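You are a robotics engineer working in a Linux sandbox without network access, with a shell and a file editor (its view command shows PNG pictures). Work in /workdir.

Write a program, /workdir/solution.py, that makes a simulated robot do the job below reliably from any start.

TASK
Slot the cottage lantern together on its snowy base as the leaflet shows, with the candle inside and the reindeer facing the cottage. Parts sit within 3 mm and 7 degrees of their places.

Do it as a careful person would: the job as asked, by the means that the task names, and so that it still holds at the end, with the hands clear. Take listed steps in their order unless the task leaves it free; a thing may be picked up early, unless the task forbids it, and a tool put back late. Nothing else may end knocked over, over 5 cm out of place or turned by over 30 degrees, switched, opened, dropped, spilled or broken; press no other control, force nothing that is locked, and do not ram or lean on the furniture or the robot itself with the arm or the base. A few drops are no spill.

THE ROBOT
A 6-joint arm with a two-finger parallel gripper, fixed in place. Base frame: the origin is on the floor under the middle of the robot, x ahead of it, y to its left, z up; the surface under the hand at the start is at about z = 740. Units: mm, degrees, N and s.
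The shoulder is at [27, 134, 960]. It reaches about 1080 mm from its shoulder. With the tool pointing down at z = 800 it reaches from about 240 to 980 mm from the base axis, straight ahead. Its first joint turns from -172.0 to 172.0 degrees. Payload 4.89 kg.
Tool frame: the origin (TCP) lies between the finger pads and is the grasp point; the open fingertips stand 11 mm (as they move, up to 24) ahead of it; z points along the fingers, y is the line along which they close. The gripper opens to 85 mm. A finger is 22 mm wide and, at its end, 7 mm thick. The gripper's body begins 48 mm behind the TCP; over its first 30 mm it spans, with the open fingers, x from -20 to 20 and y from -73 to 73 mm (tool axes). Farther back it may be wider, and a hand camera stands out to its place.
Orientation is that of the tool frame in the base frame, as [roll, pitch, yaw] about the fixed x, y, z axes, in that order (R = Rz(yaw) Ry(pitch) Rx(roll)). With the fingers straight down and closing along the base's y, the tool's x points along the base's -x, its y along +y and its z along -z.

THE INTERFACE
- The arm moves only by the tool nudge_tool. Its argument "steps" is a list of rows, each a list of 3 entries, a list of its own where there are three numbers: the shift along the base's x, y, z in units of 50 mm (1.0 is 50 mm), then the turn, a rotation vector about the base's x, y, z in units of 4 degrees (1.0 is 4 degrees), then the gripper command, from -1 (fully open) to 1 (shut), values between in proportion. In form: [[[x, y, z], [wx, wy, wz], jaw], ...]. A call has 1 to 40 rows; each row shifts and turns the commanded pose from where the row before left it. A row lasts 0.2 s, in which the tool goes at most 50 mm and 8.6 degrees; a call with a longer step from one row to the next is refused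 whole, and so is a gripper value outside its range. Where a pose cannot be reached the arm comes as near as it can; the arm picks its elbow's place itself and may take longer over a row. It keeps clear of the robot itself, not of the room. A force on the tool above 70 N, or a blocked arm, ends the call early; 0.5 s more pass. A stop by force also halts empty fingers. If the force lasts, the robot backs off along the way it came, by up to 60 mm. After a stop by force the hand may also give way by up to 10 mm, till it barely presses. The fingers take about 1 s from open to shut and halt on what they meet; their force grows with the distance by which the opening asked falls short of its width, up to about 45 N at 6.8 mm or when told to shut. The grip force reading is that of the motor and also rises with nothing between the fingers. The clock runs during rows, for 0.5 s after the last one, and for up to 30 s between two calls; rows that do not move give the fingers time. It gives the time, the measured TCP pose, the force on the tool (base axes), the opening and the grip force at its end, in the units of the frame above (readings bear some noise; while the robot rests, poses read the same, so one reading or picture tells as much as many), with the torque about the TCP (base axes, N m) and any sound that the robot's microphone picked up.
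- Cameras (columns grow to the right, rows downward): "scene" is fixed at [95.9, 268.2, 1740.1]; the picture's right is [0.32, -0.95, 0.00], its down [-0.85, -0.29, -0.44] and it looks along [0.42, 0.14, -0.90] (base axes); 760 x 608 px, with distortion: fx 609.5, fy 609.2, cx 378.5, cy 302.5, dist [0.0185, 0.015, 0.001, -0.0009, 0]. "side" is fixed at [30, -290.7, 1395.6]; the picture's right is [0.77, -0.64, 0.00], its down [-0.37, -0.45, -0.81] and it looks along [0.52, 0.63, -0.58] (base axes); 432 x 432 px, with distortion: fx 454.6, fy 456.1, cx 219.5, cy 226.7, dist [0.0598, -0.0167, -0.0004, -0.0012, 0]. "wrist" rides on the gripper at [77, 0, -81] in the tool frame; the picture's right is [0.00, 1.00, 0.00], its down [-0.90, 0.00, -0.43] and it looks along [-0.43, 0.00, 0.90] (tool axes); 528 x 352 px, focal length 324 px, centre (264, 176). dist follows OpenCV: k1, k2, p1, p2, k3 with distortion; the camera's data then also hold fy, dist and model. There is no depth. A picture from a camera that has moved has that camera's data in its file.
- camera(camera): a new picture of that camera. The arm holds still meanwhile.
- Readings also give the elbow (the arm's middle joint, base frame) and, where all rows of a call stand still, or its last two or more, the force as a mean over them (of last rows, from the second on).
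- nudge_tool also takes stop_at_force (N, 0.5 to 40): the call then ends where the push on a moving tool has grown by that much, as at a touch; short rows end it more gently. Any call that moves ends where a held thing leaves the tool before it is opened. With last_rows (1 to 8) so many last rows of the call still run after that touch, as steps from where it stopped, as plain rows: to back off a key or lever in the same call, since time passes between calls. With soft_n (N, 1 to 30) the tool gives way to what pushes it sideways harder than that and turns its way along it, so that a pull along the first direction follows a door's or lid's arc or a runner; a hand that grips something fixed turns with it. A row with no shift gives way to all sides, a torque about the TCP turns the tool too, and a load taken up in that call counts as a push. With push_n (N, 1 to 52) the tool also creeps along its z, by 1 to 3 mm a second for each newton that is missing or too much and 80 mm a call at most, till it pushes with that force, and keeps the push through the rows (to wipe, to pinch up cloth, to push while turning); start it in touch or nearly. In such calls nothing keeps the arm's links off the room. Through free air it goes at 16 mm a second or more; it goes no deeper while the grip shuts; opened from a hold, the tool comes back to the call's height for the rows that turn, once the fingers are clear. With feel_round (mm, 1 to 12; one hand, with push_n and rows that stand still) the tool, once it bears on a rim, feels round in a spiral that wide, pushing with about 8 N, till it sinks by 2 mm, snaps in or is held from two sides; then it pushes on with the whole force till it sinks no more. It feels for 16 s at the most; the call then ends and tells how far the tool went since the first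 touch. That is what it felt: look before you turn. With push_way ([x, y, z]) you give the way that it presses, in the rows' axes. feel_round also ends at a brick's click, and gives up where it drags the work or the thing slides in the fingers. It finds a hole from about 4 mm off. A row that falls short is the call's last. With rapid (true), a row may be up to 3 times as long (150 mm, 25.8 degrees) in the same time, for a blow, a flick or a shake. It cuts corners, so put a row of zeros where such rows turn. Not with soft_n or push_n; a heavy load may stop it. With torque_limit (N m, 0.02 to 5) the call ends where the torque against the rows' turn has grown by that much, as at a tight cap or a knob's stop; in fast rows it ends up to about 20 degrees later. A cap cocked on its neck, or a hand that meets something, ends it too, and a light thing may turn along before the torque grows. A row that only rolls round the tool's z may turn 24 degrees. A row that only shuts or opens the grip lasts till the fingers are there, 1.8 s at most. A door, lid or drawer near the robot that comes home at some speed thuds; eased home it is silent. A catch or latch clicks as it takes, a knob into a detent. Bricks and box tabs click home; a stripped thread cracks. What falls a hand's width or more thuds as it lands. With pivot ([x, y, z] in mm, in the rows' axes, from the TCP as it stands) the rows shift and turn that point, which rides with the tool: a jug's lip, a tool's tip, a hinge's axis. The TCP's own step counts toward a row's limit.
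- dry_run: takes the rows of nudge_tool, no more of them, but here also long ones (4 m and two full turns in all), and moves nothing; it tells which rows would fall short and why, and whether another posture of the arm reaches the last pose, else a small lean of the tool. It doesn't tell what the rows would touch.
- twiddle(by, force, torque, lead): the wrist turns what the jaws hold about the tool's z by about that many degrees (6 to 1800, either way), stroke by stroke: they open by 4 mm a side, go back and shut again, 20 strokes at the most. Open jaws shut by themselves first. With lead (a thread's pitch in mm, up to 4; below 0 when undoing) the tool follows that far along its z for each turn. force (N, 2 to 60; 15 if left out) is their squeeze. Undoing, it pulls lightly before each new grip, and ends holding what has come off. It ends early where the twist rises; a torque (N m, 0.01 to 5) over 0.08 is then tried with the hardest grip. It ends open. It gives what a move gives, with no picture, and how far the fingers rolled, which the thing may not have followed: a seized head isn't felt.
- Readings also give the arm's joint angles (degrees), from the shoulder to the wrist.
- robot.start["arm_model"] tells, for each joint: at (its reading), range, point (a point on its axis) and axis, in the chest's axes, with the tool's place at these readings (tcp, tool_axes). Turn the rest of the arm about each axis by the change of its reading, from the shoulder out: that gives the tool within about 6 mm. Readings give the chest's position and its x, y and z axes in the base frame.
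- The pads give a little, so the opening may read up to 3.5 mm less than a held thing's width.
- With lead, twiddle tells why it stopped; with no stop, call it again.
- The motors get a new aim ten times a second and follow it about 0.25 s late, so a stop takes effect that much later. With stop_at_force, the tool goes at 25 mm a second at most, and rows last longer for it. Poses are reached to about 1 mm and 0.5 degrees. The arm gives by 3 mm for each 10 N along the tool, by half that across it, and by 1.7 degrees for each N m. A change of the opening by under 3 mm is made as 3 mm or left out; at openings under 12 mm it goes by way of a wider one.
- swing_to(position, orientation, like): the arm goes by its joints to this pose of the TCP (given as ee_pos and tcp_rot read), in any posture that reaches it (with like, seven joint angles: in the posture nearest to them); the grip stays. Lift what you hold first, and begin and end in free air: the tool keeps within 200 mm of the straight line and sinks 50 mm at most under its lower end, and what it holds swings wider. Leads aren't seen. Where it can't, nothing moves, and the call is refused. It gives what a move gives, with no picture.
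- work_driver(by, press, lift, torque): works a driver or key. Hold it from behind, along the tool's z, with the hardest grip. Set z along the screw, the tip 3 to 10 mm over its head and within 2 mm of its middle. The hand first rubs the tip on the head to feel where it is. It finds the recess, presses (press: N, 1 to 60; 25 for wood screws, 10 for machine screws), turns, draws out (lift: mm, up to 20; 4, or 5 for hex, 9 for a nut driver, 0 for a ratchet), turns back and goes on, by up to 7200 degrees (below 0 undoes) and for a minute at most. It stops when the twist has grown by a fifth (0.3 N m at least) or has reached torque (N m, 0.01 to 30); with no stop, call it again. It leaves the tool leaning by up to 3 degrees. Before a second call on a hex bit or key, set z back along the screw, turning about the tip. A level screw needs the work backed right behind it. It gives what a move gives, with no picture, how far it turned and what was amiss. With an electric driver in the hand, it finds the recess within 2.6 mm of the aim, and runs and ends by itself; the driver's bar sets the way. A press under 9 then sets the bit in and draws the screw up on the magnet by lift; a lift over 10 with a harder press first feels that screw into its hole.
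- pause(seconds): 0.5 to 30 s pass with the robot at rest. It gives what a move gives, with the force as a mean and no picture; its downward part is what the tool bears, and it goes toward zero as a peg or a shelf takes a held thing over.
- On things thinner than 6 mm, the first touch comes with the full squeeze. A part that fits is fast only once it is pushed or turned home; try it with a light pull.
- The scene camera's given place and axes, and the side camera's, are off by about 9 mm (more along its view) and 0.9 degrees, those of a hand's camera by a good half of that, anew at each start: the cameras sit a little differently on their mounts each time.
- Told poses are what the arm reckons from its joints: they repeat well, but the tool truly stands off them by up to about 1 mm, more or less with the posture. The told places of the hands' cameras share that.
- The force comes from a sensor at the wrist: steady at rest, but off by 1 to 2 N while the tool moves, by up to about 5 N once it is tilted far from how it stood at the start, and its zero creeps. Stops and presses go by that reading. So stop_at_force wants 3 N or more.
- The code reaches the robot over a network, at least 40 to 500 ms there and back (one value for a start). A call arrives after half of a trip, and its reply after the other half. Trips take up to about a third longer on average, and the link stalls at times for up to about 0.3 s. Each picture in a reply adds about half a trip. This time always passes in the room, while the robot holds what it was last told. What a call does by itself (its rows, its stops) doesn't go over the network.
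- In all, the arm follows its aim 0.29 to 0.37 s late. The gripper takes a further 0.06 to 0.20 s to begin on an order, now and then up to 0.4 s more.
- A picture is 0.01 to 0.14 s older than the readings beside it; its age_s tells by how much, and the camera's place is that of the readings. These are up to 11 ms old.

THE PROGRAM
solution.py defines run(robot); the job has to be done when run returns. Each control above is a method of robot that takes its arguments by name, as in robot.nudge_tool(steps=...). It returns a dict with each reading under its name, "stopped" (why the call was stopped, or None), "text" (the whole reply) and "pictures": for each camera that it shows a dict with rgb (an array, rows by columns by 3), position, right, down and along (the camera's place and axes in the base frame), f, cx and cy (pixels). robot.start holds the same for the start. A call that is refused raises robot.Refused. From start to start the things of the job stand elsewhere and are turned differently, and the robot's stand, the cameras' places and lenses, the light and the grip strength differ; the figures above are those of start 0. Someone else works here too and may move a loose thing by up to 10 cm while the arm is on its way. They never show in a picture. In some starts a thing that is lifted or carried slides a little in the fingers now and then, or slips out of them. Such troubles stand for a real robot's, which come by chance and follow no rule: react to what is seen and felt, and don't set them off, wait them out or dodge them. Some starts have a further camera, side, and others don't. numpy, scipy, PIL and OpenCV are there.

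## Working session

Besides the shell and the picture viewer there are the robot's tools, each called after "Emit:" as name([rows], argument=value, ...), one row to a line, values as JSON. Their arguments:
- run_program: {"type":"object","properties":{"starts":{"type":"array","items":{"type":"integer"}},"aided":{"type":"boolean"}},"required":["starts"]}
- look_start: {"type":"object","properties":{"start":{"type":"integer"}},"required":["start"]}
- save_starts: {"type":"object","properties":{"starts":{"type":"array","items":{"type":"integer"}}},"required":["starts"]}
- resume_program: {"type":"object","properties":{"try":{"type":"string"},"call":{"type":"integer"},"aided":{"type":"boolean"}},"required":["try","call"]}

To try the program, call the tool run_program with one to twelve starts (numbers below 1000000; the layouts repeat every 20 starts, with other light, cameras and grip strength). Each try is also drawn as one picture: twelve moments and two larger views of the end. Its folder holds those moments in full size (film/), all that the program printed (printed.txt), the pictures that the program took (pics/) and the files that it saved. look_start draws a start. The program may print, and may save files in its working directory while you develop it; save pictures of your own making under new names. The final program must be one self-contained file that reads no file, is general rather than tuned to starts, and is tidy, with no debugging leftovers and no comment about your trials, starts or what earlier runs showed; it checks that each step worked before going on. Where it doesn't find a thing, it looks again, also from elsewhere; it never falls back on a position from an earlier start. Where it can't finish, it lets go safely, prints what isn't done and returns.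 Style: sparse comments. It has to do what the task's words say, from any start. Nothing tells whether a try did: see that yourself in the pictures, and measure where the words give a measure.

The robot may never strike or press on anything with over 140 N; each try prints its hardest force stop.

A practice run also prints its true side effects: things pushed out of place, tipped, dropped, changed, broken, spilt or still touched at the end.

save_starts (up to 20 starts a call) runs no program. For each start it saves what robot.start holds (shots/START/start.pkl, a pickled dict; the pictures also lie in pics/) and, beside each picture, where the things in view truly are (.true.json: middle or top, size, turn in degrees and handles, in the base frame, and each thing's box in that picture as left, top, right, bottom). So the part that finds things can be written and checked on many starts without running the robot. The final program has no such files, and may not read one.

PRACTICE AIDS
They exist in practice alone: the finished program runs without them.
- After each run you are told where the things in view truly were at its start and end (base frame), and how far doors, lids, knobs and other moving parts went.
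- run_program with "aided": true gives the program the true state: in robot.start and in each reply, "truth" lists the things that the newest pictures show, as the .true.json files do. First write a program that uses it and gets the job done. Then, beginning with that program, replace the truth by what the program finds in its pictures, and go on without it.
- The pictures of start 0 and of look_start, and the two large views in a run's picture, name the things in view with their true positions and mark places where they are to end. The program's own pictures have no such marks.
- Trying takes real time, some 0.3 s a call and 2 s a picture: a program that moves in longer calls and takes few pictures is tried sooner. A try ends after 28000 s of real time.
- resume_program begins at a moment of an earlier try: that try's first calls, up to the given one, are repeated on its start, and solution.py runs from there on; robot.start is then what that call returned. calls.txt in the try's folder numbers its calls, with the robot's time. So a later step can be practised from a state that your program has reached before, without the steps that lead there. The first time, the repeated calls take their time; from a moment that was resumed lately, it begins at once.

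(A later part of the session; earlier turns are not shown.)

View /workdir/v/a.jpg

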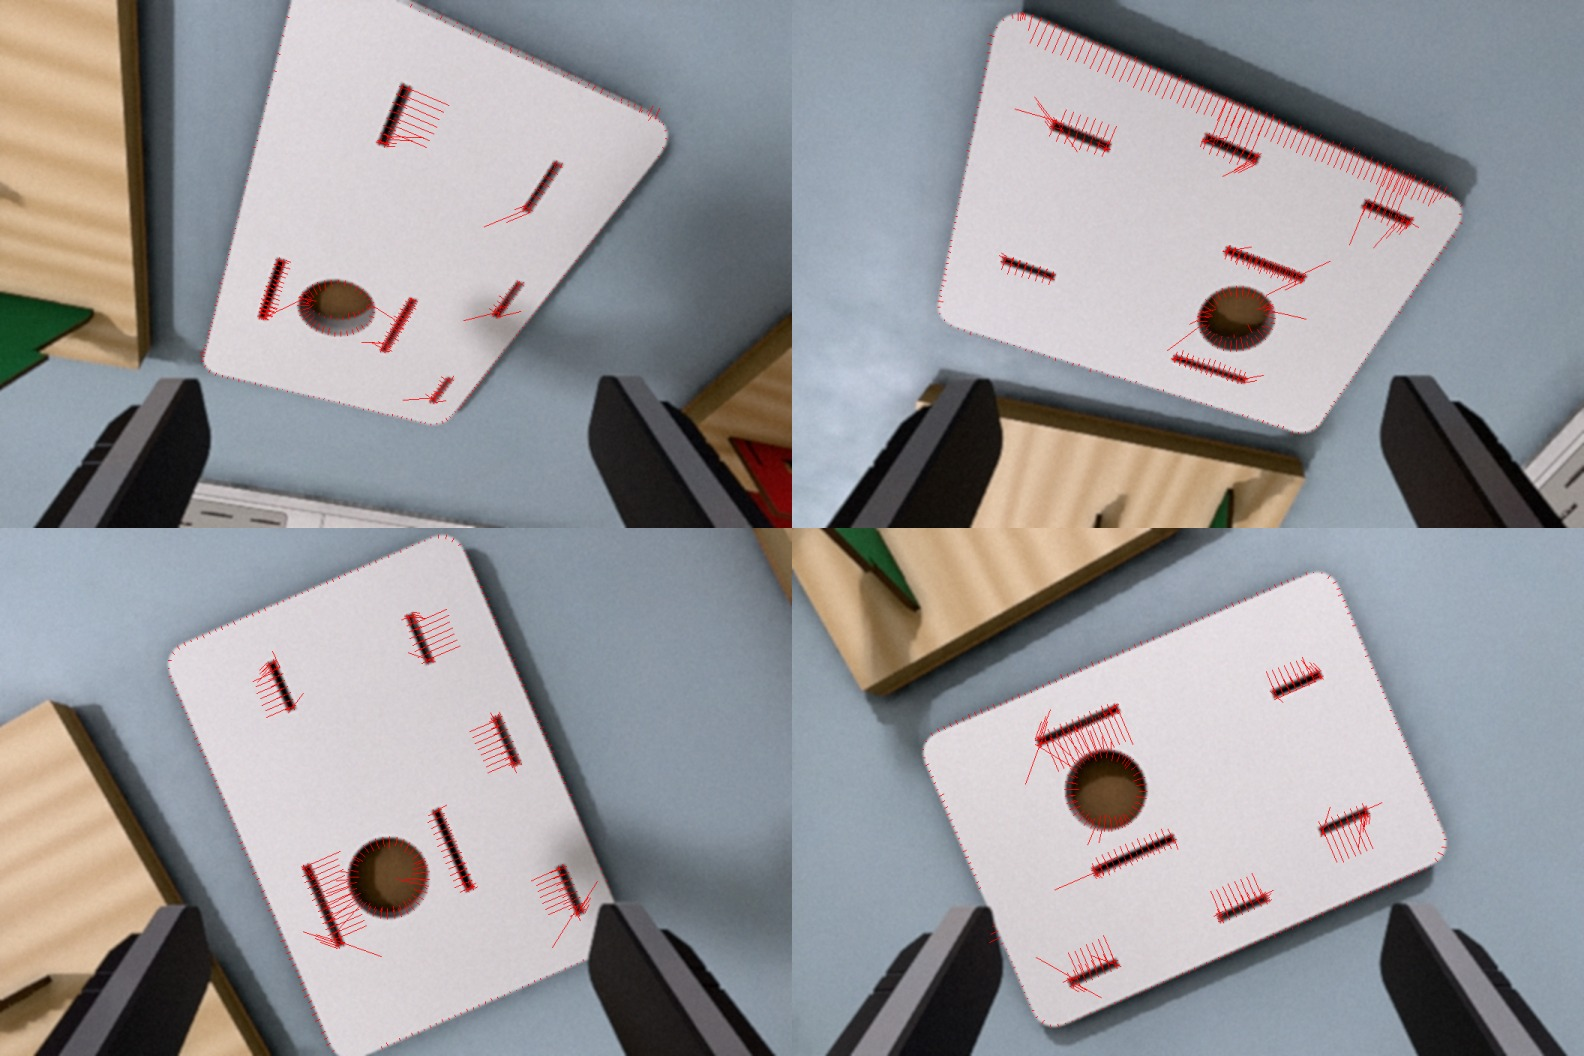

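```bash
cd /workdir; ls dev runs | head -80; wc -l dev/*.py; cat dev/build.sh; cat dev/core.py
```

```text
dev:
an1.py
an2.py
an3.py
an4.py
an5.py
build.sh
core.py
dbg.py
e1.py
e2.py
e3.py
e4.py
e5.py
e6.py
env.py
grid.py
job.py
lib0.py
mount0.pkl
parts.py
resume.py
roofs0.pkl
scene.py
shapes.py
show.py
slides.py
t1.py
t2.py
t3.py
t4.py
t5.py
t6.py
t7.py
t8.py
t9.py
truthful.py
vision.py
x1.py

runs:
002_start1
003_start0
004_start0
005_start0
006_start0
006_start1
007_start0
008_start21
008_start22
008_start23
008_start24
008_start27
008_start29
008_start30
008_start32
009_start4
009_start5
009_start6
010_start5
011_start1
011_start4
011_start5
011_start6
   15 dev/an1.py
   53 dev/an2.py
   39 dev/an3.py
   20 dev/an4.py
   11 dev/an5.py
  207 dev/core.py
   24 dev/dbg.py
   16 dev/e1.py
   39 dev/e2.py
   21 dev/e3.py
   12 dev/e4.py
   28 dev/e5.py
   25 dev/e6.py
   16 dev/env.py
   14 dev/grid.py
  287 dev/job.py
   40 dev/lib0.py
   79 dev/parts.py
   28 dev/resume.py
   79 dev/scene.py
  176 dev/shapes.py
   13 dev/show.py
   14 dev/slides.py
   24 dev/t1.py
    7 dev/t2.py
    8 dev/t3.py
   12 dev/t4.py
    6 dev/t5.py
   16 dev/t6.py
   11 dev/t7.py
    9 dev/t8.py
    9 dev/t9.py
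   19 dev/truthful.py
  161 dev/vision.py
   25 dev/x1.py
 1563 total
cd /workdir/dev
cat core.py shapes.py vision.py parts.py scene.py $(ls finding.py 2>/dev/null) job.py > ../solution.py
if [ "$1" = final ]; then grep -v '#D$' ../solution.py > /tmp/s.py; mv /tmp/s.py ../solution.py; else cat dbg.py truthful.py >> ../solution.py; fi
python3 -m py_compile ../solution.py && wc -l ../solution.py
import copy
import functools

import numpy as np
import cv2
from scipy import ndimage, optimize
from scipy.spatial.transform import Rotation

EX, EY, EZ = np.eye(3)
DOWN = np.diag([-1.0, 1.0, -1.0])


# ---------------------------------------------------------------- geometry

def unit(v):
    v = np.asarray(v, float)
    return v / np.linalg.norm(v, axis=-1, keepdims=True)


def rot(w):
    """Rotation matrix of a rotation vector in degrees."""
    return cv2.Rodrigues(np.radians(np.asarray(w, float)))[0]


def rotvec(R):
    return np.degrees(Rotation.from_matrix(R[:3, :3]).as_rotvec())


def pose(p=(0, 0, 0), R=np.eye(3)):
    T = np.eye(4)
    T[:3, :3], T[:3, 3] = R, p
    return T


def inv(T):
    return pose(-T[:3, :3].T @ T[:3, 3], T[:3, :3].T)


def apply(T, P):
    return np.asarray(P, float) @ T[:3, :3].T + T[:3, 3]


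def shifted(T, d):
    return pose(T[:3, 3] + d, T[:3, :3])


def twist(x):
    return pose(x[:3], rot(x[3:6]))


def offset_of(T):
    return np.r_[T[:3, 3], rotvec(T)]


def heading(a):
    return np.array([np.cos(np.radians(a)), np.sin(np.radians(a)), 0.0])


def yaw_of(T):
    return np.degrees(np.arctan2(T[1, 0], T[0, 0]))


def tilt_of(T):
    return np.degrees(np.arccos(min(abs(T[2, 2]), 1)))


def wrap(a):
    return (a + 180.0) % 360.0 - 180.0


def swing_of(z, start=-EZ):
    """Shortest rotation vector from start to the direction z."""
    axis = np.cross(start, z)
    s = np.linalg.norm(axis)
    return axis / max(s, 1e-9) * np.degrees(np.arctan2(s, start @ z))


# ---------------------------------------------------------------- the arm

class Kinematics:
    def __init__(self, start):
        m = start["arm_model"]
        self.joints = [i for i, a in enumerate(m["axis"]) if np.linalg.norm(a) > 0.5]
        chest = pose(start["chest position"], np.array(start["chest axes"], float).T)
        self.zero = np.array(m["at"], float)[self.joints]
        self.range = np.array(m["range"], float)[self.joints]
        self.points = apply(chest, np.array(m["point"], float)[self.joints])
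        self.axes = unit(np.array(m["axis"], float)[self.joints]) @ chest[:3, :3].T
        self.tool = chest @ pose(m["tcp"], np.array(m["tool_axes"], float).T)

    def forward(self, q):
        T, points, axes = np.eye(4), [], []
        for p, a, d in zip(self.points, self.axes, q - self.zero):
            points.append(apply(T, p))
            axes.append(T[:3, :3] @ a)
            R = rot(a * d)
            T = T @ pose(p - R @ p, R)
        return T @ self.tool, np.array(points), np.array(axes)

    def solve(self, goal):
        """Joint angles for a tool pose in the elbow-up posture, or None."""
        q = self.zero.copy()
        reach = goal[:3, 3] - self.points[0]
        home = self.tool[:3, 3] - self.points[0]
        q[0] += wrap(np.degrees(np.arctan2(reach[1], reach[0]) - np.arctan2(home[1], home[0])))
        q[5] += wrap(q[0] - self.zero[0] - spin_of(goal) + spin_of(self.tool))
        for _ in range(40):
            T, points, axes = self.forward(q)
            e = np.r_[goal[:3, 3] - T[:3, 3], 4 * rotvec(goal[:3, :3] @ T[:3, :3].T)]
            if np.abs(e).max() < 0.3:
                q[5] = wrap(q[5])
                return q
            J = np.r_[np.radians(np.cross(axes, T[:3, 3] - points)).T, 4 * axes.T]
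            step = np.linalg.solve(J.T @ J + 0.02 * np.eye(6), J.T @ e)
            q = q + step * min(1.0, 20.0 / np.abs(step).max())
            q[2] = max(q[2], 3.0)
        return None

    def ease(self, goal):
        """Degrees by which a pose stays inside the arm's limits; below 0 it is out of reach."""
        q = self.solve(goal)
        if q is None:
            return -99.0
        room = np.minimum(q - self.range[:, 0], self.range[:, 1] - q)
        return min(room.min() - 4, q[2] - 18, q[4] - 25, 155 - q[4])


def spin_of(T):
    return yaw_of(rot(-swing_of(T[:3, 2])) @ T[:3, :3] @ DOWN)


def nearest_on(poses, T):
    """Where the aim rests after a stop: on its path, unless the hand is far from that."""
    between = [pose(a[:3, 3] + k * (b - a)[:3, 3], b[:3, :3]) for a, b in zip(poses, poses[1:]) for k in np.arange(0, 1.1, 0.1)]
    best = min(between, key=lambda S: np.linalg.norm((S - T)[:3, 3]))
    return best if np.abs(offset_of(inv(best) @ T)).max() < 1.5 else T.copy()


class Arm:
    def __init__(self, robot):
        self.robot = robot
        self.kin = Kinematics(robot.start)
        self.jaw = -1.0
        self.read(robot.start)
        self.aim = self.T.copy()

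    def read(self, reply):
        self.reply = reply
        R = Rotation.from_euler("xyz", reply["tcp_rot"], degrees=True).as_matrix()
        self.T = pose(reply["ee_pos"], R)
        self.q = np.array(reply["joint angles"], float)[self.kin.joints]
        self.force = np.array(reply["force"], float)
        self.width = float(reply["width"])
        self.stopped = reply["stopped"]
        return reply

    def path(self, start, goals, step, turn):
        """Poses along straight legs; the hand spins the way that its last joint allows."""
        poses, q = [start], self.q
        for goal in goals:
            T = poses[-1]
            spin = wrap(spin_of(goal) - spin_of(T))
            end = self.kin.solve(goal) if abs(spin) > 3 else None
            if end is not None:
                needed = (end[0] - q[0]) - (end[5] - q[5])
                spin += 360 * round((needed - spin) / 360)
                q = end
            s0, s1 = swing_of(T[:3, 2]), swing_of(goal[:3, 2])
            shift = goal[:3, 3] - T[:3, 3]
            n = int(np.ceil(max(1, np.linalg.norm(shift) / step, (abs(spin) + np.linalg.norm(s1 - s0)) / turn)))
            poses += [pose(T[:3, 3] + k * shift, rot(s0 + k * (s1 - s0)) @ rot(EZ * (spin_of(T) + k * spin)) @ DOWN)
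                      for k in np.arange(1, n + 1) / n]
        return poses

    def move(self, *goals, step=40.0, turn=8.0, rest=0, **options):
        """Goes through the goals; False if something stopped the arm."""
        poses = self.path(self.aim, goals, step, turn) + [goals[-1]] * rest
        rows = [[((b - a)[:3, 3] / 50).tolist(), (rotvec(b @ inv(a)) / 4).tolist(), self.jaw]
                for a, b in zip(poses, poses[1:])]
        for i in range(0, len(rows), 40):
            self.read(self.robot.nudge_tool(steps=rows[i:i + 40], **options))
            if self.stopped:
                self.aim = nearest_on(poses[i:i + 41], self.T)
                return False
        self.aim = goals[-1].copy()
        return True

    def reach(self, *goals, **options):
        """A move in free air that also takes out the drift between the aim and the hand."""
        goal = goals[-1]
        for legs in (goals, [goal], [goal]):
            if not self.move(*legs, rest=1, **options):
                return False
            shift, turn = self.T[:3, 3] - goal[:3, 3], rotvec(self.T @ inv(goal))
            if np.abs(shift).max() < 0.8 and np.abs(turn).max() < 0.45:
                return True
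            self.aim = self.T.copy()
        return np.abs(shift).max() < 2.5

    def open(self, opening):
        """Sets the opening for the moves to come."""
        self.jaw = float(np.clip(1 - opening / 42.5, -1, 1))

    def grip(self, opening):
        self.open(opening)
        self.read(self.robot.nudge_tool(steps=[[[0, 0, 0], [0, 0, 0], self.jaw]]))
        return self.width
```

```bash
cd /workdir; cat dev/shapes.py dev/vision.py
```

```text
# ---------------------------------------------------------------- shapes

def box(x, y, w, h):
    return [(x - w / 2, y - h / 2), (x + w / 2, y - h / 2), (x + w / 2, y + h / 2), (x - w / 2, y + h / 2)]


def arc(x, y, r, a=0, b=345, step=15):
    return [tuple(np.array([x, y]) + r * heading(t)[:2]) for t in np.arange(a, b + 1, step)]


def mirrored(half):
    return half + [(-x, y) for x, y in half[::-1] if x != 0]


def panes(y, size):
    d = size / 2 + 1
    return [box(i * d, y + j * d, size, size) for i in (-1, 1) for j in (-1, 1)]


class Solid:
    """A prism: an outline and its holes in the frame's xy plane, drawn from z = lo to hi."""

    def __init__(self, loops, lo, hi, frame=np.eye(4), spacing=2.5, cell=0.25):
        self.lo, self.hi, self.frame, self.cell, self.spacing = lo, hi, frame, cell, spacing
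        self.loops = [np.array(loop, float) for loop in loops]
        for i, loop in enumerate(self.loops):
            if (cv2.contourArea(loop.astype(np.float32), True) > 0) != (i == 0):
                self.loops[i] = loop[::-1]
        self.low, self.high = np.r_[self.loops[0].min(0), lo], np.r_[self.loops[0].max(0), hi]
        self.corner = self.low[:2] - 12
        mask = np.zeros(np.ceil((self.high[:2] + 12 - self.corner) / cell).astype(int)[::-1], np.uint8)
        cv2.fillPoly(mask, [np.round((l - self.corner) / cell * 16).astype(np.int32) for l in self.loops], 1, shift=4)
        inside, outside = (cv2.distanceTransform(m, cv2.DIST_L2, 5) for m in (mask, 1 - mask))
        self.field = (outside - np.maximum(inside - 1, 0)) * cell

    def distance(self, Q):
        """Signed distance of points given in the solid's frame."""
        at = (Q[..., :2] - self.corner) / self.cell
        held = np.clip(at, 0, np.array(self.field.shape[::-1]) - 1)
        i = (held + 0.5).astype(int)
        flat = self.field[i[..., 1], i[..., 0]] + np.abs(at - held).max(-1) * self.cell
        return np.maximum(flat, np.maximum(self.lo - Q[..., 2], Q[..., 2] - self.hi))

    def hides(self, eye, Q):
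        ray = Q - eye
        ray[np.abs(ray) < 1e-6] = 1e-6
        a, b = (self.low - eye) / ray, (self.high - eye) / ray
        t0, t1 = np.maximum(np.minimum(a, b).max(1), 0), np.minimum(np.maximum(a, b).min(1), 1)
        hit = t1 > t0
        if hit.any():
            t = t0[hit, None] + (t1 - t0)[hit, None] * np.linspace(0, 1, 40)
            hit[hit] = (self.distance(eye + t[..., None] * ray[hit, None]) < -0.3).any(1)
        return hit

    def moved(self, T):
        solid = copy.copy(self)
        solid.frame = T @ self.frame
        return solid

    def edges(self):
        """Points on the edges, as rows: place, direction, both faces' normals, rounded or not."""
        out = []
        for loop in self.loops:
            loop = np.c_[loop, np.zeros(len(loop))]
            sides = np.roll(loop, -1, 0) - loop
            normals = np.cross(unit(sides), EZ)
            for i, (p, side, n) in enumerate(zip(loop, sides, normals)):
                length = np.linalg.norm(side)
                count = max(1, round(length / self.spacing)) if length > 1.4 else 0
                for k in range(count):
                    for z, up in ((self.lo, -EZ), (self.hi, EZ)):
                        out.append(np.r_[p + side * (k + 0.5) / count + z * EZ, side / length, n, up, 0])
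                count = max(2, round((self.hi - self.lo) / self.spacing))
                for k in range(count):
                    z = self.lo + (self.hi - self.lo) * (k + 0.5) / count
                    out.append(np.r_[p + z * EZ, EZ, n, normals[i - 1], n @ normals[i - 1] > 0.85])
        out = np.array(out)
        out[:, :3] = apply(self.frame, out[:, :3])
        for k in (3, 6, 9):
            out[:, k:k + 3] = out[:, k:k + 3] @ self.frame[:3, :3].T
        return out


class Shape:
    def __init__(self, *solids, plain=()):
        """Plain solids take up room, but their edges are not looked for."""
        self.solids, self.bulk = solids, solids + tuple(plain)
        self.edges = np.vstack([s.edges() for s in solids])
        self.points = np.vstack([s.edges() for s in self.bulk])[:, :3]
        self.middle = (self.points.min(0) + self.points.max(0)) / 2
        self.radius = np.linalg.norm(self.points - self.middle, axis=1).max()

    def distance(self, T, P):
        return np.min([s.distance(apply(inv(T @ s.frame), P)) for s in self.bulk], axis=0)


# Plates: x along the plate, z up from the shoulder that stands on the base.
UPRIGHT = pose(R=rot(EX * 90))
TAB = 11.0
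PITCH = 40.0
RIDGE = 93.6


def plate(loops, tab=0):
    parts = [Solid(loops, -2, 2, UPRIGHT, spacing=1.8)]
    if tab:
        half = [(tab / 2 - 1.2, -TAB), (tab / 2, 1.2 - TAB), (tab / 2, 0)]
        parts.append(Solid([mirrored(half)], -2, 2, UPRIGHT))
    return Shape(*parts)


GABLE = mirrored([(50, 0), (50, 51.6), (41.8, 58.5), (40.3, 56), (40.3, 30), (35.7, 30), (35.7, 56),
                  (34.2, 58.8), (34.2, 64.9), (24.5, 73), (28.2, 77.5), (28.1, 79.2), (19.2, 86.6),
                  (17.5, 86.5), (13.8, 82), (0, RIDGE)])
STAR = [tuple(np.array([0, 66]) + (7.5, 3.5)[k % 2] * heading(90 + 36 * k)[:2]) for k in range(10)]
BOUGHS = [(28, 0), (28, 6), (16, 30), (23, 30), (11, 55), (17, 55)]
PICKETS = [(x + dx, y) for x in (20, 10, 0, -10, -20)
           for dx, y in ((3.5, 20), (3.5, 24), (0, 29.3), (-3.5, 24), (-3.5, 20))][1:-1]
DEER = [(-20, 0), (20, 0), (20, 4.2), (17.2, 4.2), (15.6, 23.9), (17, 27.5), (16.4, 30.9), (21.4, 35.2),
        (20.2, 37.6), (14.2, 33.5), (8.4, 35.1), (-7.4, 35.2), (-11.6, 48.9), (-8.4, 55.9), (-1.3, 62.3),
        (-2.6, 64.2), (-5.4, 63.1), (-6.7, 66.6), (-8.9, 66.2), (-8.3, 60.4), (-10.7, 58.3), (-15.2, 63.2),
        (-17, 61.8), (-12.5, 55), (-14.6, 50.2), (-24, 46.8), (-26.1, 44.5), (-26.1, 42.1), (-24.1, 40),
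        (-17.8, 40.4), (-14.6, 29), (-14.3, 23.1), (-15.2, 4.2), (-20, 4.2)]

DOOR_GABLE = plate([GABLE, [(-12, 5), (12, 5)] + arc(0, 35, 12, 0, 180), STAR], 40)
WINDOW_GABLE = plate([GABLE, arc(0, 68, 6, 0, 340, 20)] + panes(36, 11), 40)
WALL = plate([mirrored([(29.7, 30), (29.7, 2.5), (28.2, 0)][::-1]
                       + [(34.3, 30), (34.3, 2.5), (35.8, 0), (42, 0), (42, 58.6)])] + panes(31.5, 10))
TABBED_FIR = plate([mirrored(BOUGHS + [(7.6, 76), (3.8, 76), (2.3, 73.5), (2.3, 42)])], 24)
POINTED_FIR = plate([mirrored([(2.3, 42), (2.3, 2.5), (3.8, 0)] + BOUGHS + [(0, 92)])])
REINDEER = plate([DEER, [(-10.4, 4.2), (12.7, 4.2), (11, 21), (-9.7, 21.2)]], 24)
FENCE = plate([[(-23.5, 0), (23.5, 0)] + PICKETS] + [box(x, 11.2, 3, 10) for x in (-15, -5, 5, 15)], 24)

# Roofs: origin in the middle of the top face, x toward the scalloped eave.
SHEET = [[(-40, 48), (-40, -48)] + [p for y in range(-42, 43, 12) for p in arc(34, y, 6, -90, 60, 30)] + [(34, 48)],
         box(-16, 32, 15, 5), box(-16, -32, 15, 5)]
CHIMNEY_ROOF = Shape(Solid(SHEET, -4, 0), Solid([[(11, 0), (-15, 31), (-28.8, 19.4), (-12.5, 0)]], -9, 9, UPRIGHT))
DORMER_ROOF = Shape(Solid(SHEET, -4, 0), Solid([[(17, 0), (1, 19), (-21, 0)]], -12, 12, UPRIGHT))

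# The candle's origin is under its foot; those of the base and the boards are in the middle of their tops.
CANDLE = Shape(Solid([arc(0, 0, 18, 0, 350, 10)], 0, 34), plain=[Solid([arc(0, 0, 3, 0, 300, 60)], 34, 52)])
SLOTS = {"door": (-32, -14, 40.6), "window": (-32, 50, 40.6), "fir": (67, 28, 24.6),
         "deer": (62, -38, 24.6), "left": (-70, -56, 24.6), "right": (4, -56, 24.6)}
HOUSE = np.array([-32.0, 18.0, 0.0])
RIM = [p for k, (x, y) in enumerate(((92, 62), (-92, 62), (-92, -62), (92, -62)))
       for p in arc(x, y, 10, 90 * k, 90 * k + 90, 22.5)]
BASE = Shape(Solid([RIM, arc(*HOUSE[:2], 18.7, 0, 350, 10)] + [box(x, y, n, 4.6) for x, y, n in SLOTS.values()],
                   -12, 0, spacing=3), plain=[Solid([RIM], -16, -12, spacing=12, cell=1)])
LEAFLET = Shape(Solid([box(0, 148.5, 420, 297)], -2, 0, pose(R=rot(EX * 63)), spacing=10, cell=2))
BOARD = Shape(Solid([box(0, 0, 270, 220)], -15, 0, spacing=7, cell=1))


def linkage(opening):
    """The angle of the fingers' links, and how far their tips stand ahead of the TCP."""
    a = np.arccos((opening / 2 - 5.5) / 57.5) - np.arctan2(44, 37)
    return a, 37 * np.sin(a) + 44 * np.cos(a) - 33


@functools.lru_cache(None)
def hand_shape(opening):
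    """The gripper with its linkage, palm, wrist and camera, in the tool frame."""
    w, (a, tip) = opening / 2, linkage(opening)
    knee = np.array([30.6 + 31.7 * np.cos(a - 0.12), -83.6 + 31.7 * np.sin(a - 0.12)])
    pad = [(w, tip), (w + 7.5, tip), (w + 7.5, tip - 38), (w, tip - 38)]
    back = [(w + 7, tip - 1), (w + 11, tip - 1), (w + 14, tip - 8), (w + 17, tip - 40), (w + 33, tip - 48),
            knee + (7, 0), knee + (0, -10), (20, -85), (8, -78), (w + 2, tip - 46), (w + 7, tip - 38)]
    link = [(w + 2, tip - 41), (w + 13, tip - 39), (24, -72), (8, -80)]
    solids = []
    for side in (1, -1):
        frame = pose(R=np.array([EY * side, EZ, EX * side]).T)
        solids += [Solid([outline], -half, half, frame, 4, 0.5) for outline, half in ((pad, 11), (back, 12), (link, 19))]
    body = [Solid([arc(0, 0, r, 0, 345)], lo, hi, spacing=10, cell=2) for r, lo, hi in ((40, -150, -66), (55, -290, -150))]
    lens = Solid([[(30, -92), (62, -88), (101, -67), (113, -92), (75, -118), (30, -112)]], -26, 26, UPRIGHT, 6, 1)
    return Shape(*solids, plain=body + [lens])


# ---------------------------------------------------------------- seeing

def edge_field(rgb, blur):
    """Edge direction as a doubled angle, scaled by a soft measure of the contrast."""
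    img = cv2.GaussianBlur(rgb, (0, 0), 0.7)
    gx, gy = (cv2.Sobel(img, cv2.CV_32F, dx, 1 - dx, scale=1 / 8) for dx in (1, 0))
    z = np.dstack([(gx * gx - gy * gy).mean(2), (2 * gx * gy).mean(2)])
    size = np.linalg.norm(z, axis=2, keepdims=True) + 1e-6
    return cv2.GaussianBlur(z / size * np.minimum(1, np.sqrt(np.sqrt(size) / 25)) * size / (size + 3), (0, 0), blur)


def sample(img, uv):
    uv = uv.astype(np.float32)
    return cv2.remap(img, uv[..., 0], uv[..., 1], cv2.INTER_LINEAR, borderMode=cv2.BORDER_CONSTANT)


def place_of(picture):
    u, _, v = np.linalg.svd(np.array([picture["right"], picture["down"], picture["along"]], float).T)
    return pose(picture["position"], u @ v)


class View:
    """A wrist picture. Its true place is the told one, corrected by the mount."""

    def __init__(self, picture, lens, opening, mount):
        self.told, self.mount = place_of(picture), mount
        self.tool = self.told @ inv(lens)
        self.rgb = np.ascontiguousarray(picture["rgb"][..., :3], np.float32)
        self.size = np.array(self.rgb.shape[1::-1])
        self.f, self.centre = picture["f"], np.array([picture["cx"], picture["cy"]]) - 0.5
        self.hand = hand_shape(int(np.clip(round(opening), 0, 85)))
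        self.fields = {}

    @property
    def cam(self):
        return self.told @ self.mount

    def project(self, P):
        Q = apply(inv(self.cam), P)
        return Q[..., :2] / np.maximum(Q[..., 2:], 1) * self.f + self.centre

    def field(self, blur):
        if blur not in self.fields:
            self.fields[blur] = edge_field(self.rgb, blur)
        return self.fields[blur]

    def sees(self, P, others):
        uv, eye = self.project(P), self.cam[:3, 3]
        ok = ((uv > 3) & (uv < self.size - 4)).all(1)
        for shape, T in list(others) + [(self.hand, self.tool)]:
            for solid in shape.solids:
                if ok.any():
                    back = inv(T @ solid.frame)
                    ok[ok] = ~solid.hides(apply(back, eye), apply(back, P[ok]))
        return ok

    def edges(self, shape, T, others):
        """The shape's edge points that show, with their normals in the picture."""
        e = shape.edges
        ray = unit(apply(inv(T), self.cam[:3, 3]) - e[:, :3])
        a, b = (ray * e[:, 6:9]).sum(1) > 0, (ray * e[:, 9:12]).sum(1) > 0
        e = e[np.where(e[:, 12] > 0, a != b, a | b) & (np.abs((ray * e[:, 3:6]).sum(1)) < 0.985)]
        e = e[self.sees(apply(T, e[:, :3]), [(shape, T)] + list(others))]
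        along = self.project(apply(T, e[:, :3] + 0.2 * e[:, 3:6])) - self.project(apply(T, e[:, :3]))
        return e[:, :3], unit(along[:, ::-1] * [1, -1])

    def nearest_edge(self, uv, normals, reach):
        """For each point, the place of the likeliest edge along its normal, and whether there is one."""
        s = np.arange(-reach - 2, reach + 2.1, 0.5)
        line = uv[:, None] + s[None, :, None] * normals[:, None]
        side = (normals[:, ::-1] * [1, -1])[:, None]
        profile = sum(sample(self.rgb, np.clip(line + k * side, 0, self.size - 1)) for k in (-1, 0, 1)) / 3
        slope = ndimage.gaussian_filter1d(profile, 1.0, axis=1, order=1) * 2
        g = np.sqrt((slope ** 2).mean(2))
        a, b, c = g[:, :-2], g[:, 1:-1], g[:, 2:]
        s = s[1:-1]
        worth = np.sqrt(b) * np.exp(-0.5 * (s / reach) ** 2) * ((b > a) & (b >= c) & (b > 3) & (np.abs(s) <= reach))
        i, rows = worth.argmax(1), np.arange(len(uv))
        a, b, c = a[rows, i], b[rows, i], c[rows, i]
        offset = s[i] + 0.25 * np.clip((a - c) / np.minimum(a - 2 * b + c, -1e-6), -1, 1)
        return uv + offset[:, None] * normals, worth[rows, i] > 0

    def slopes(self, T, P, normals):
        """Pixels along the normals for each mm and degree that the shape, or the camera, moves."""
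        M = inv(self.cam) @ T
        Q = apply(M, P)
        g = self.f / Q[:, 2:] * np.c_[normals, -(normals * Q[:, :2]).sum(1) / Q[:, 2]]
        h = g @ M[:3, :3]
        return np.c_[h, np.radians(np.cross(P, h))], -np.c_[g, np.radians(np.cross(Q, g))]


class Match:
    def __init__(self, T, share=0.0, count=0):
        self.T, self.share, self.count = T, share, count


def fit(shape, T, views, sigma, others=(), reaches=(3, 2, 1.5, 1.5), prior=None):
    """Draws a pose onto the edges in the pictures. sigma: how far (mm, degrees) it may leave the prior."""
    prior, stiff = T if prior is None else prior, 1 / np.array(sigma, float) ** 2
    for reach in reaches:
        pairs = []
        for view in views:
            P, n = view.edges(shape, T, others)
            if len(P):
                pairs.append((view, P, n) + view.nearest_edge(view.project(apply(T, P)), n, reach))
        if not pairs:
            return Match(T)
        for _ in range(3):
            H, b, near = np.diag(stiff), -stiff * offset_of(inv(prior) @ T), []
            for view, P, n, q, found in pairs:
                r = ((q - view.project(apply(T, P))) * n).sum(1)
                J, w = view.slopes(T, P, n)[0], found / (1 + (3 * r / reach) ** 2)
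                H, b = H + J.T @ (J * w[:, None]), b + J.T @ (w * r)
                near.append(found & (np.abs(r) < 0.9))
            T = T @ twist(np.linalg.solve(H, b))
    near = np.concatenate(near)
    return Match(T, near.mean(), len(near))


def hunt(shape, T, view, spans, others=(), keep=3):
    """The best poses on a grid round T; spans (mm, degrees) are in the shape's own axes."""
    P, n = view.edges(shape, T, others)
    if len(P) < 8:
        return [T]
    pick = np.unique(np.linspace(0, len(P) - 1, 250).astype(int))
    P, n = P[pick], n[pick]
    pixels = np.sqrt((view.slopes(T, P, n)[0] ** 2).mean(0)) * np.array(spans, float)
    blur = 1.0
    while np.prod(2 * np.ceil(pixels / blur / 1.2) + 1) > 12000:
        blur *= 1.5
    axes = [np.linspace(-s, s, 2 * int(k) + 1) for s, k in zip(spans, np.ceil(pixels / blur / 1.2))]
    shifts, turns = (np.stack(np.meshgrid(*a, indexing="ij"), -1).reshape(-1, 3) for a in (axes[:3], axes[3:]))
    wanted = np.c_[n[:, 0] ** 2 - n[:, 1] ** 2, 2 * n[:, 0] * n[:, 1]]
    scores = np.array([(sample(view.field(blur), view.project(apply(T, P @ rot(w).T + shifts[:, None]))) * wanted).sum(2).mean(1)
                       for w in turns]).reshape([len(a) for a in axes[3:] + axes[:3]])
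    peaks = np.flatnonzero(scores == ndimage.maximum_filter(scores, 3, mode="nearest"))
    peaks = peaks[np.argsort(-scores.ravel()[peaks])[:keep]]
    return [T @ pose(shifts[i % len(shifts)], rot(turns[i // len(shifts)])) for i in peaks]


def locate(shape, T, views, spans, sigma, others=()):
    """A grid search in the last picture, then a fit in all of them."""
    starts = hunt(shape, T, views[-1], spans, others)
    return max((fit(shape, S, views, sigma, others, prior=T) for S in starts), key=lambda m: m.share)


def calibrate(matches, views, mount):
    """Finds how the camera sits on its mount, from pictures of the base. Gives the base's pose."""
    own = [inv(v.cam) @ fit(BASE, m.T, [v], [50] * 6).T for v, m in zip(views, matches)]
    corners = np.c_[box(0, 0, 150, 100), np.zeros(4)]

    def misfit(x):
        base = apply(matches[0].T @ twist(x[6:]), corners)
        seen = [apply(v.told @ twist(x[:6]) @ o, corners) - base for v, o in zip(views, own)]
        return np.r_[np.ravel(seen) / 0.2, x[:6] / [5, 5, 5, 0.5, 0.5, 0.5]]

    x = optimize.least_squares(misfit, np.zeros(12), loss="soft_l1").x
    mount[:] = twist(x[:6])
    return matches[0].T @ twist(x[6:])
```

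```bash
cd /workdir; cat dev/parts.py dev/scene.py
```

```text
# ---------------------------------------------------------------- the kit

class Thing:
    def __init__(self, name, shape):
        self.name, self.shape, self.T = name, shape, None

    @property
    def centre(self):
        return apply(self.T, self.shape.middle)


class Grip:
    def __init__(self, G, width, cost):
        self.G, self.width, self.cost = G, width, cost


def grips(width, spots, leans=(0, 15, -15, 30, -30, 45, -45), turn=0, flipped=0):
    """Grips that close along the part's y (turn 90: its x), with a spot (x, z) 12 mm behind the fingertips."""
    found = []
    for rank, (x, z) in enumerate(spots):
        for lean in leans:
            R = rot(EY * lean) @ DOWN
            G = pose(R=rot(EZ * turn)) @ pose((x, 0, z) - (linkage(width)[1] - 12) * R[:, 2], R)
            found += [Grip(G @ pose(R=rot(EZ * flip)), width, 0.5 * rank + cost) for flip, cost in ((0, 0), (180, flipped))]
    return found


class Part(Thing):
    """place: where it belongs on the base. depth: its way in. turns: those about z that leave it alike."""

    def __init__(self, name, shape, place, depth, holds, turns=(0, 180), rack=None):
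        super().__init__(name, shape)
        self.place, self.depth, self.holds, self.rack = place, depth, holds, rack
        self.turns = [pose(R=rot(EZ * a)) for a in turns]
        self.is_roof = shape in (DORMER_ROOF, CHIMNEY_ROOF)
        self.placed = False

    def alike(self):
        """The poses that look like its own; for a lying candle, those with a level y."""
        if self.shape is not CANDLE or tilt_of(self.T) < 45:
            return [self.T @ S for S in self.turns]
        z = self.T[:3, 2]
        return [pose(self.T[:3, 3], np.array([np.cross(y, z), y, z]).T) for y in unit(np.cross([EZ, -EZ], z))]


def on_base(x, y, yaw=0):
    return pose((x, y, 0), rot(EZ * yaw))


def on_gables(yaw):
    R = rot(EZ * yaw) @ rot(EY * PITCH)
    return pose(HOUSE + RIDGE * EZ + R @ (41, 0, 4), R)


def kit(walls, garden):
    """The parts in the leaflet's order, with their places on the two boards."""
    slot = {name: on_base(x, y) for name, (x, y, _) in SLOTS.items()}
    left, right = (on_base(HOUSE[0] + x, HOUSE[1], 90) for x in (-38, 38))
    gable, wall = grips(4, [(0, 66)]), grips(4, [(0, 40)])
    fence = grips(47, [(0, 18), (0, 21)], (15, -15, 30, -30), 90)
    dormer = grips(24, [(1, 14), (1, 16), (1, 18)], (-20, -10, -30, 0, -40), flipped=30)
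    chimney = grips(18, [(-12, 18), (-15, 22)], (-20, -10, -30, 0, -40), flipped=30)
    return [
        Part("candle", CANDLE, pose(HOUSE - 12 * EZ), 12,
             grips(36, [(0, 28), (2, 31), (3, 34)], (0, 15, 30, 45, 50, 55, 60)), range(0, 360, 30)),
        Part("door gable", DOOR_GABLE, slot["door"], TAB, gable, rack=(walls, (65, 82, 0))),
        Part("window gable", WINDOW_GABLE, slot["window"], TAB, gable, rack=(walls, (-65, 82, 0))),
        Part("left wall", WALL, left, 60, wall, rack=(walls, (65, 30, -12))),
        Part("right wall", WALL, right, 60, wall, rack=(walls, (-65, 30, -12))),
        Part("dormer roof", DORMER_ROOF, on_gables(180), 7, dormer, (0,)),
        Part("chimney roof", CHIMNEY_ROOF, on_gables(0), 7, chimney, (0,)),
        Part("tabbed fir half", TABBED_FIR, slot["fir"], TAB, grips(4, [(0, 46)]), rack=(garden, (-88, 70, 0))),
        Part("pointed fir half", POINTED_FIR, slot["fir"] @ on_base(0, 0, 90), 76,
             grips(4, [(18, 54), (21, 48)], (0, 15, 30, 45)), rack=(garden, (0, 70, -12))),
        Part("reindeer", REINDEER, slot["deer"], TAB, grips(4, [(-3, 32)]), (0,), (garden, (87.5, 70, 0))),
        Part("left fence", FENCE, slot["left"], TAB, fence, rack=(garden, (-50, 0, 0))),
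        Part("right fence", FENCE, slot["right"], TAB, fence, rack=(garden, (50, 0, 0)))]


# ---------------------------------------------------------------- the table top

OPEN = 12


def lean_cost(tool):
    return (tilt_of(tool) / 20) ** 2 if tool[2, 2] < -0.3 else np.inf


class Scene:
    """What stands where, and which poses of the hand are free."""

    def __init__(self, kin):
        self.kin, self.table = kin, 740.0
        self.base, self.leaflet = Thing("base", BASE), Thing("leaflet", LEAFLET)
        self.boards = [Thing("wall board", BOARD), Thing("garden board", BOARD)]
        self.parts = kit(*self.boards)
        self.things = [self.base, self.leaflet] + self.boards + self.parts

    def around(self, thing, reach=260):
        """The things that may hide this one."""
        return [(t.shape, t.T) for t in self.things if t is not thing and t.T is not None
                and np.linalg.norm(t.centre - thing.centre) < reach]

    def shift_base(self, T):
        for part in self.parts:
            if part.placed:
                part.T = T @ inv(self.base.T) @ part.T
        self.base.T = T

    def room(self, shape, T, skip=None):
        """The gap between a shape and everything else, up to 30 mm."""
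        P = apply(T, shape.points)
        gap = min(30.0, P[:, 2].min() - self.table)
        for thing in self.things:
            if thing is skip or thing.T is None:
                continue
            near = P[np.linalg.norm(P - thing.centre, axis=1) < thing.shape.radius + 30]
            if len(near):
                own = thing.shape.distance(thing.T, near).min()
                if own < 25:
                    own = min(own, shape.distance(T, apply(thing.T, thing.shape.points)).min())
                gap = min(gap, own - (15 if thing is self.leaflet else 0))
        return gap

    def strain(self, T, grip, part):
        """How awkward it is for the arm and the hand to come down on a part at this pose, or to leave it."""
        tool, gap = T @ grip.G, np.inf
        for extra, h in ((OPEN, 0), (0, 0), (OPEN, 12), (OPEN, 30)):
            gap = min(gap, self.room(hand_shape(grip.width + extra), shifted(tool, h * EZ), part))
            if gap < 0.5:
                return np.inf
        ease = min(self.kin.ease(shifted(tool, h * EZ)) for h in (0, 70))
        return np.inf if ease < 0 else 0.6 * max(0, 4.5 - gap) ** 2 + 0.3 * max(0, 12 - ease)

    def easiest(self, poses, grip, part, bound):
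        best = None
        for T in poses:
            cost = lean_cost(T @ grip.G)
            if cost < bound:
                cost += self.strain(T, grip, part)
                if cost < bound:
                    best, bound = T, cost - 0.1
        return best, bound + 0.1

    def plan(self, part, places):
        """The best way from the part's pose to one of the places, as (pose, grip, place), or None."""
        starts, best, bound = part.alike(), None, 60.0
        least = [[min(lean_cost(T @ g.G) for T in poses) for poses in (starts, places)] for g in part.holds]
        for grip, (a, b) in sorted(zip(part.holds, least), key=lambda o: o[0].cost + sum(o[1])):
            if grip.cost + a + b < bound and part.shape.distance(inv(grip.G), hand_shape(grip.width + 2).points).min() > 0.3:
                start, a = self.easiest(starts, grip, part, bound - grip.cost - b)
                if start is not None:
                    place, b = self.easiest(places, grip, part, bound - grip.cost - a)
                    if place is not None:
                        best, bound = (start, grip, place), grip.cost + a + b - 0.2
        return best
```

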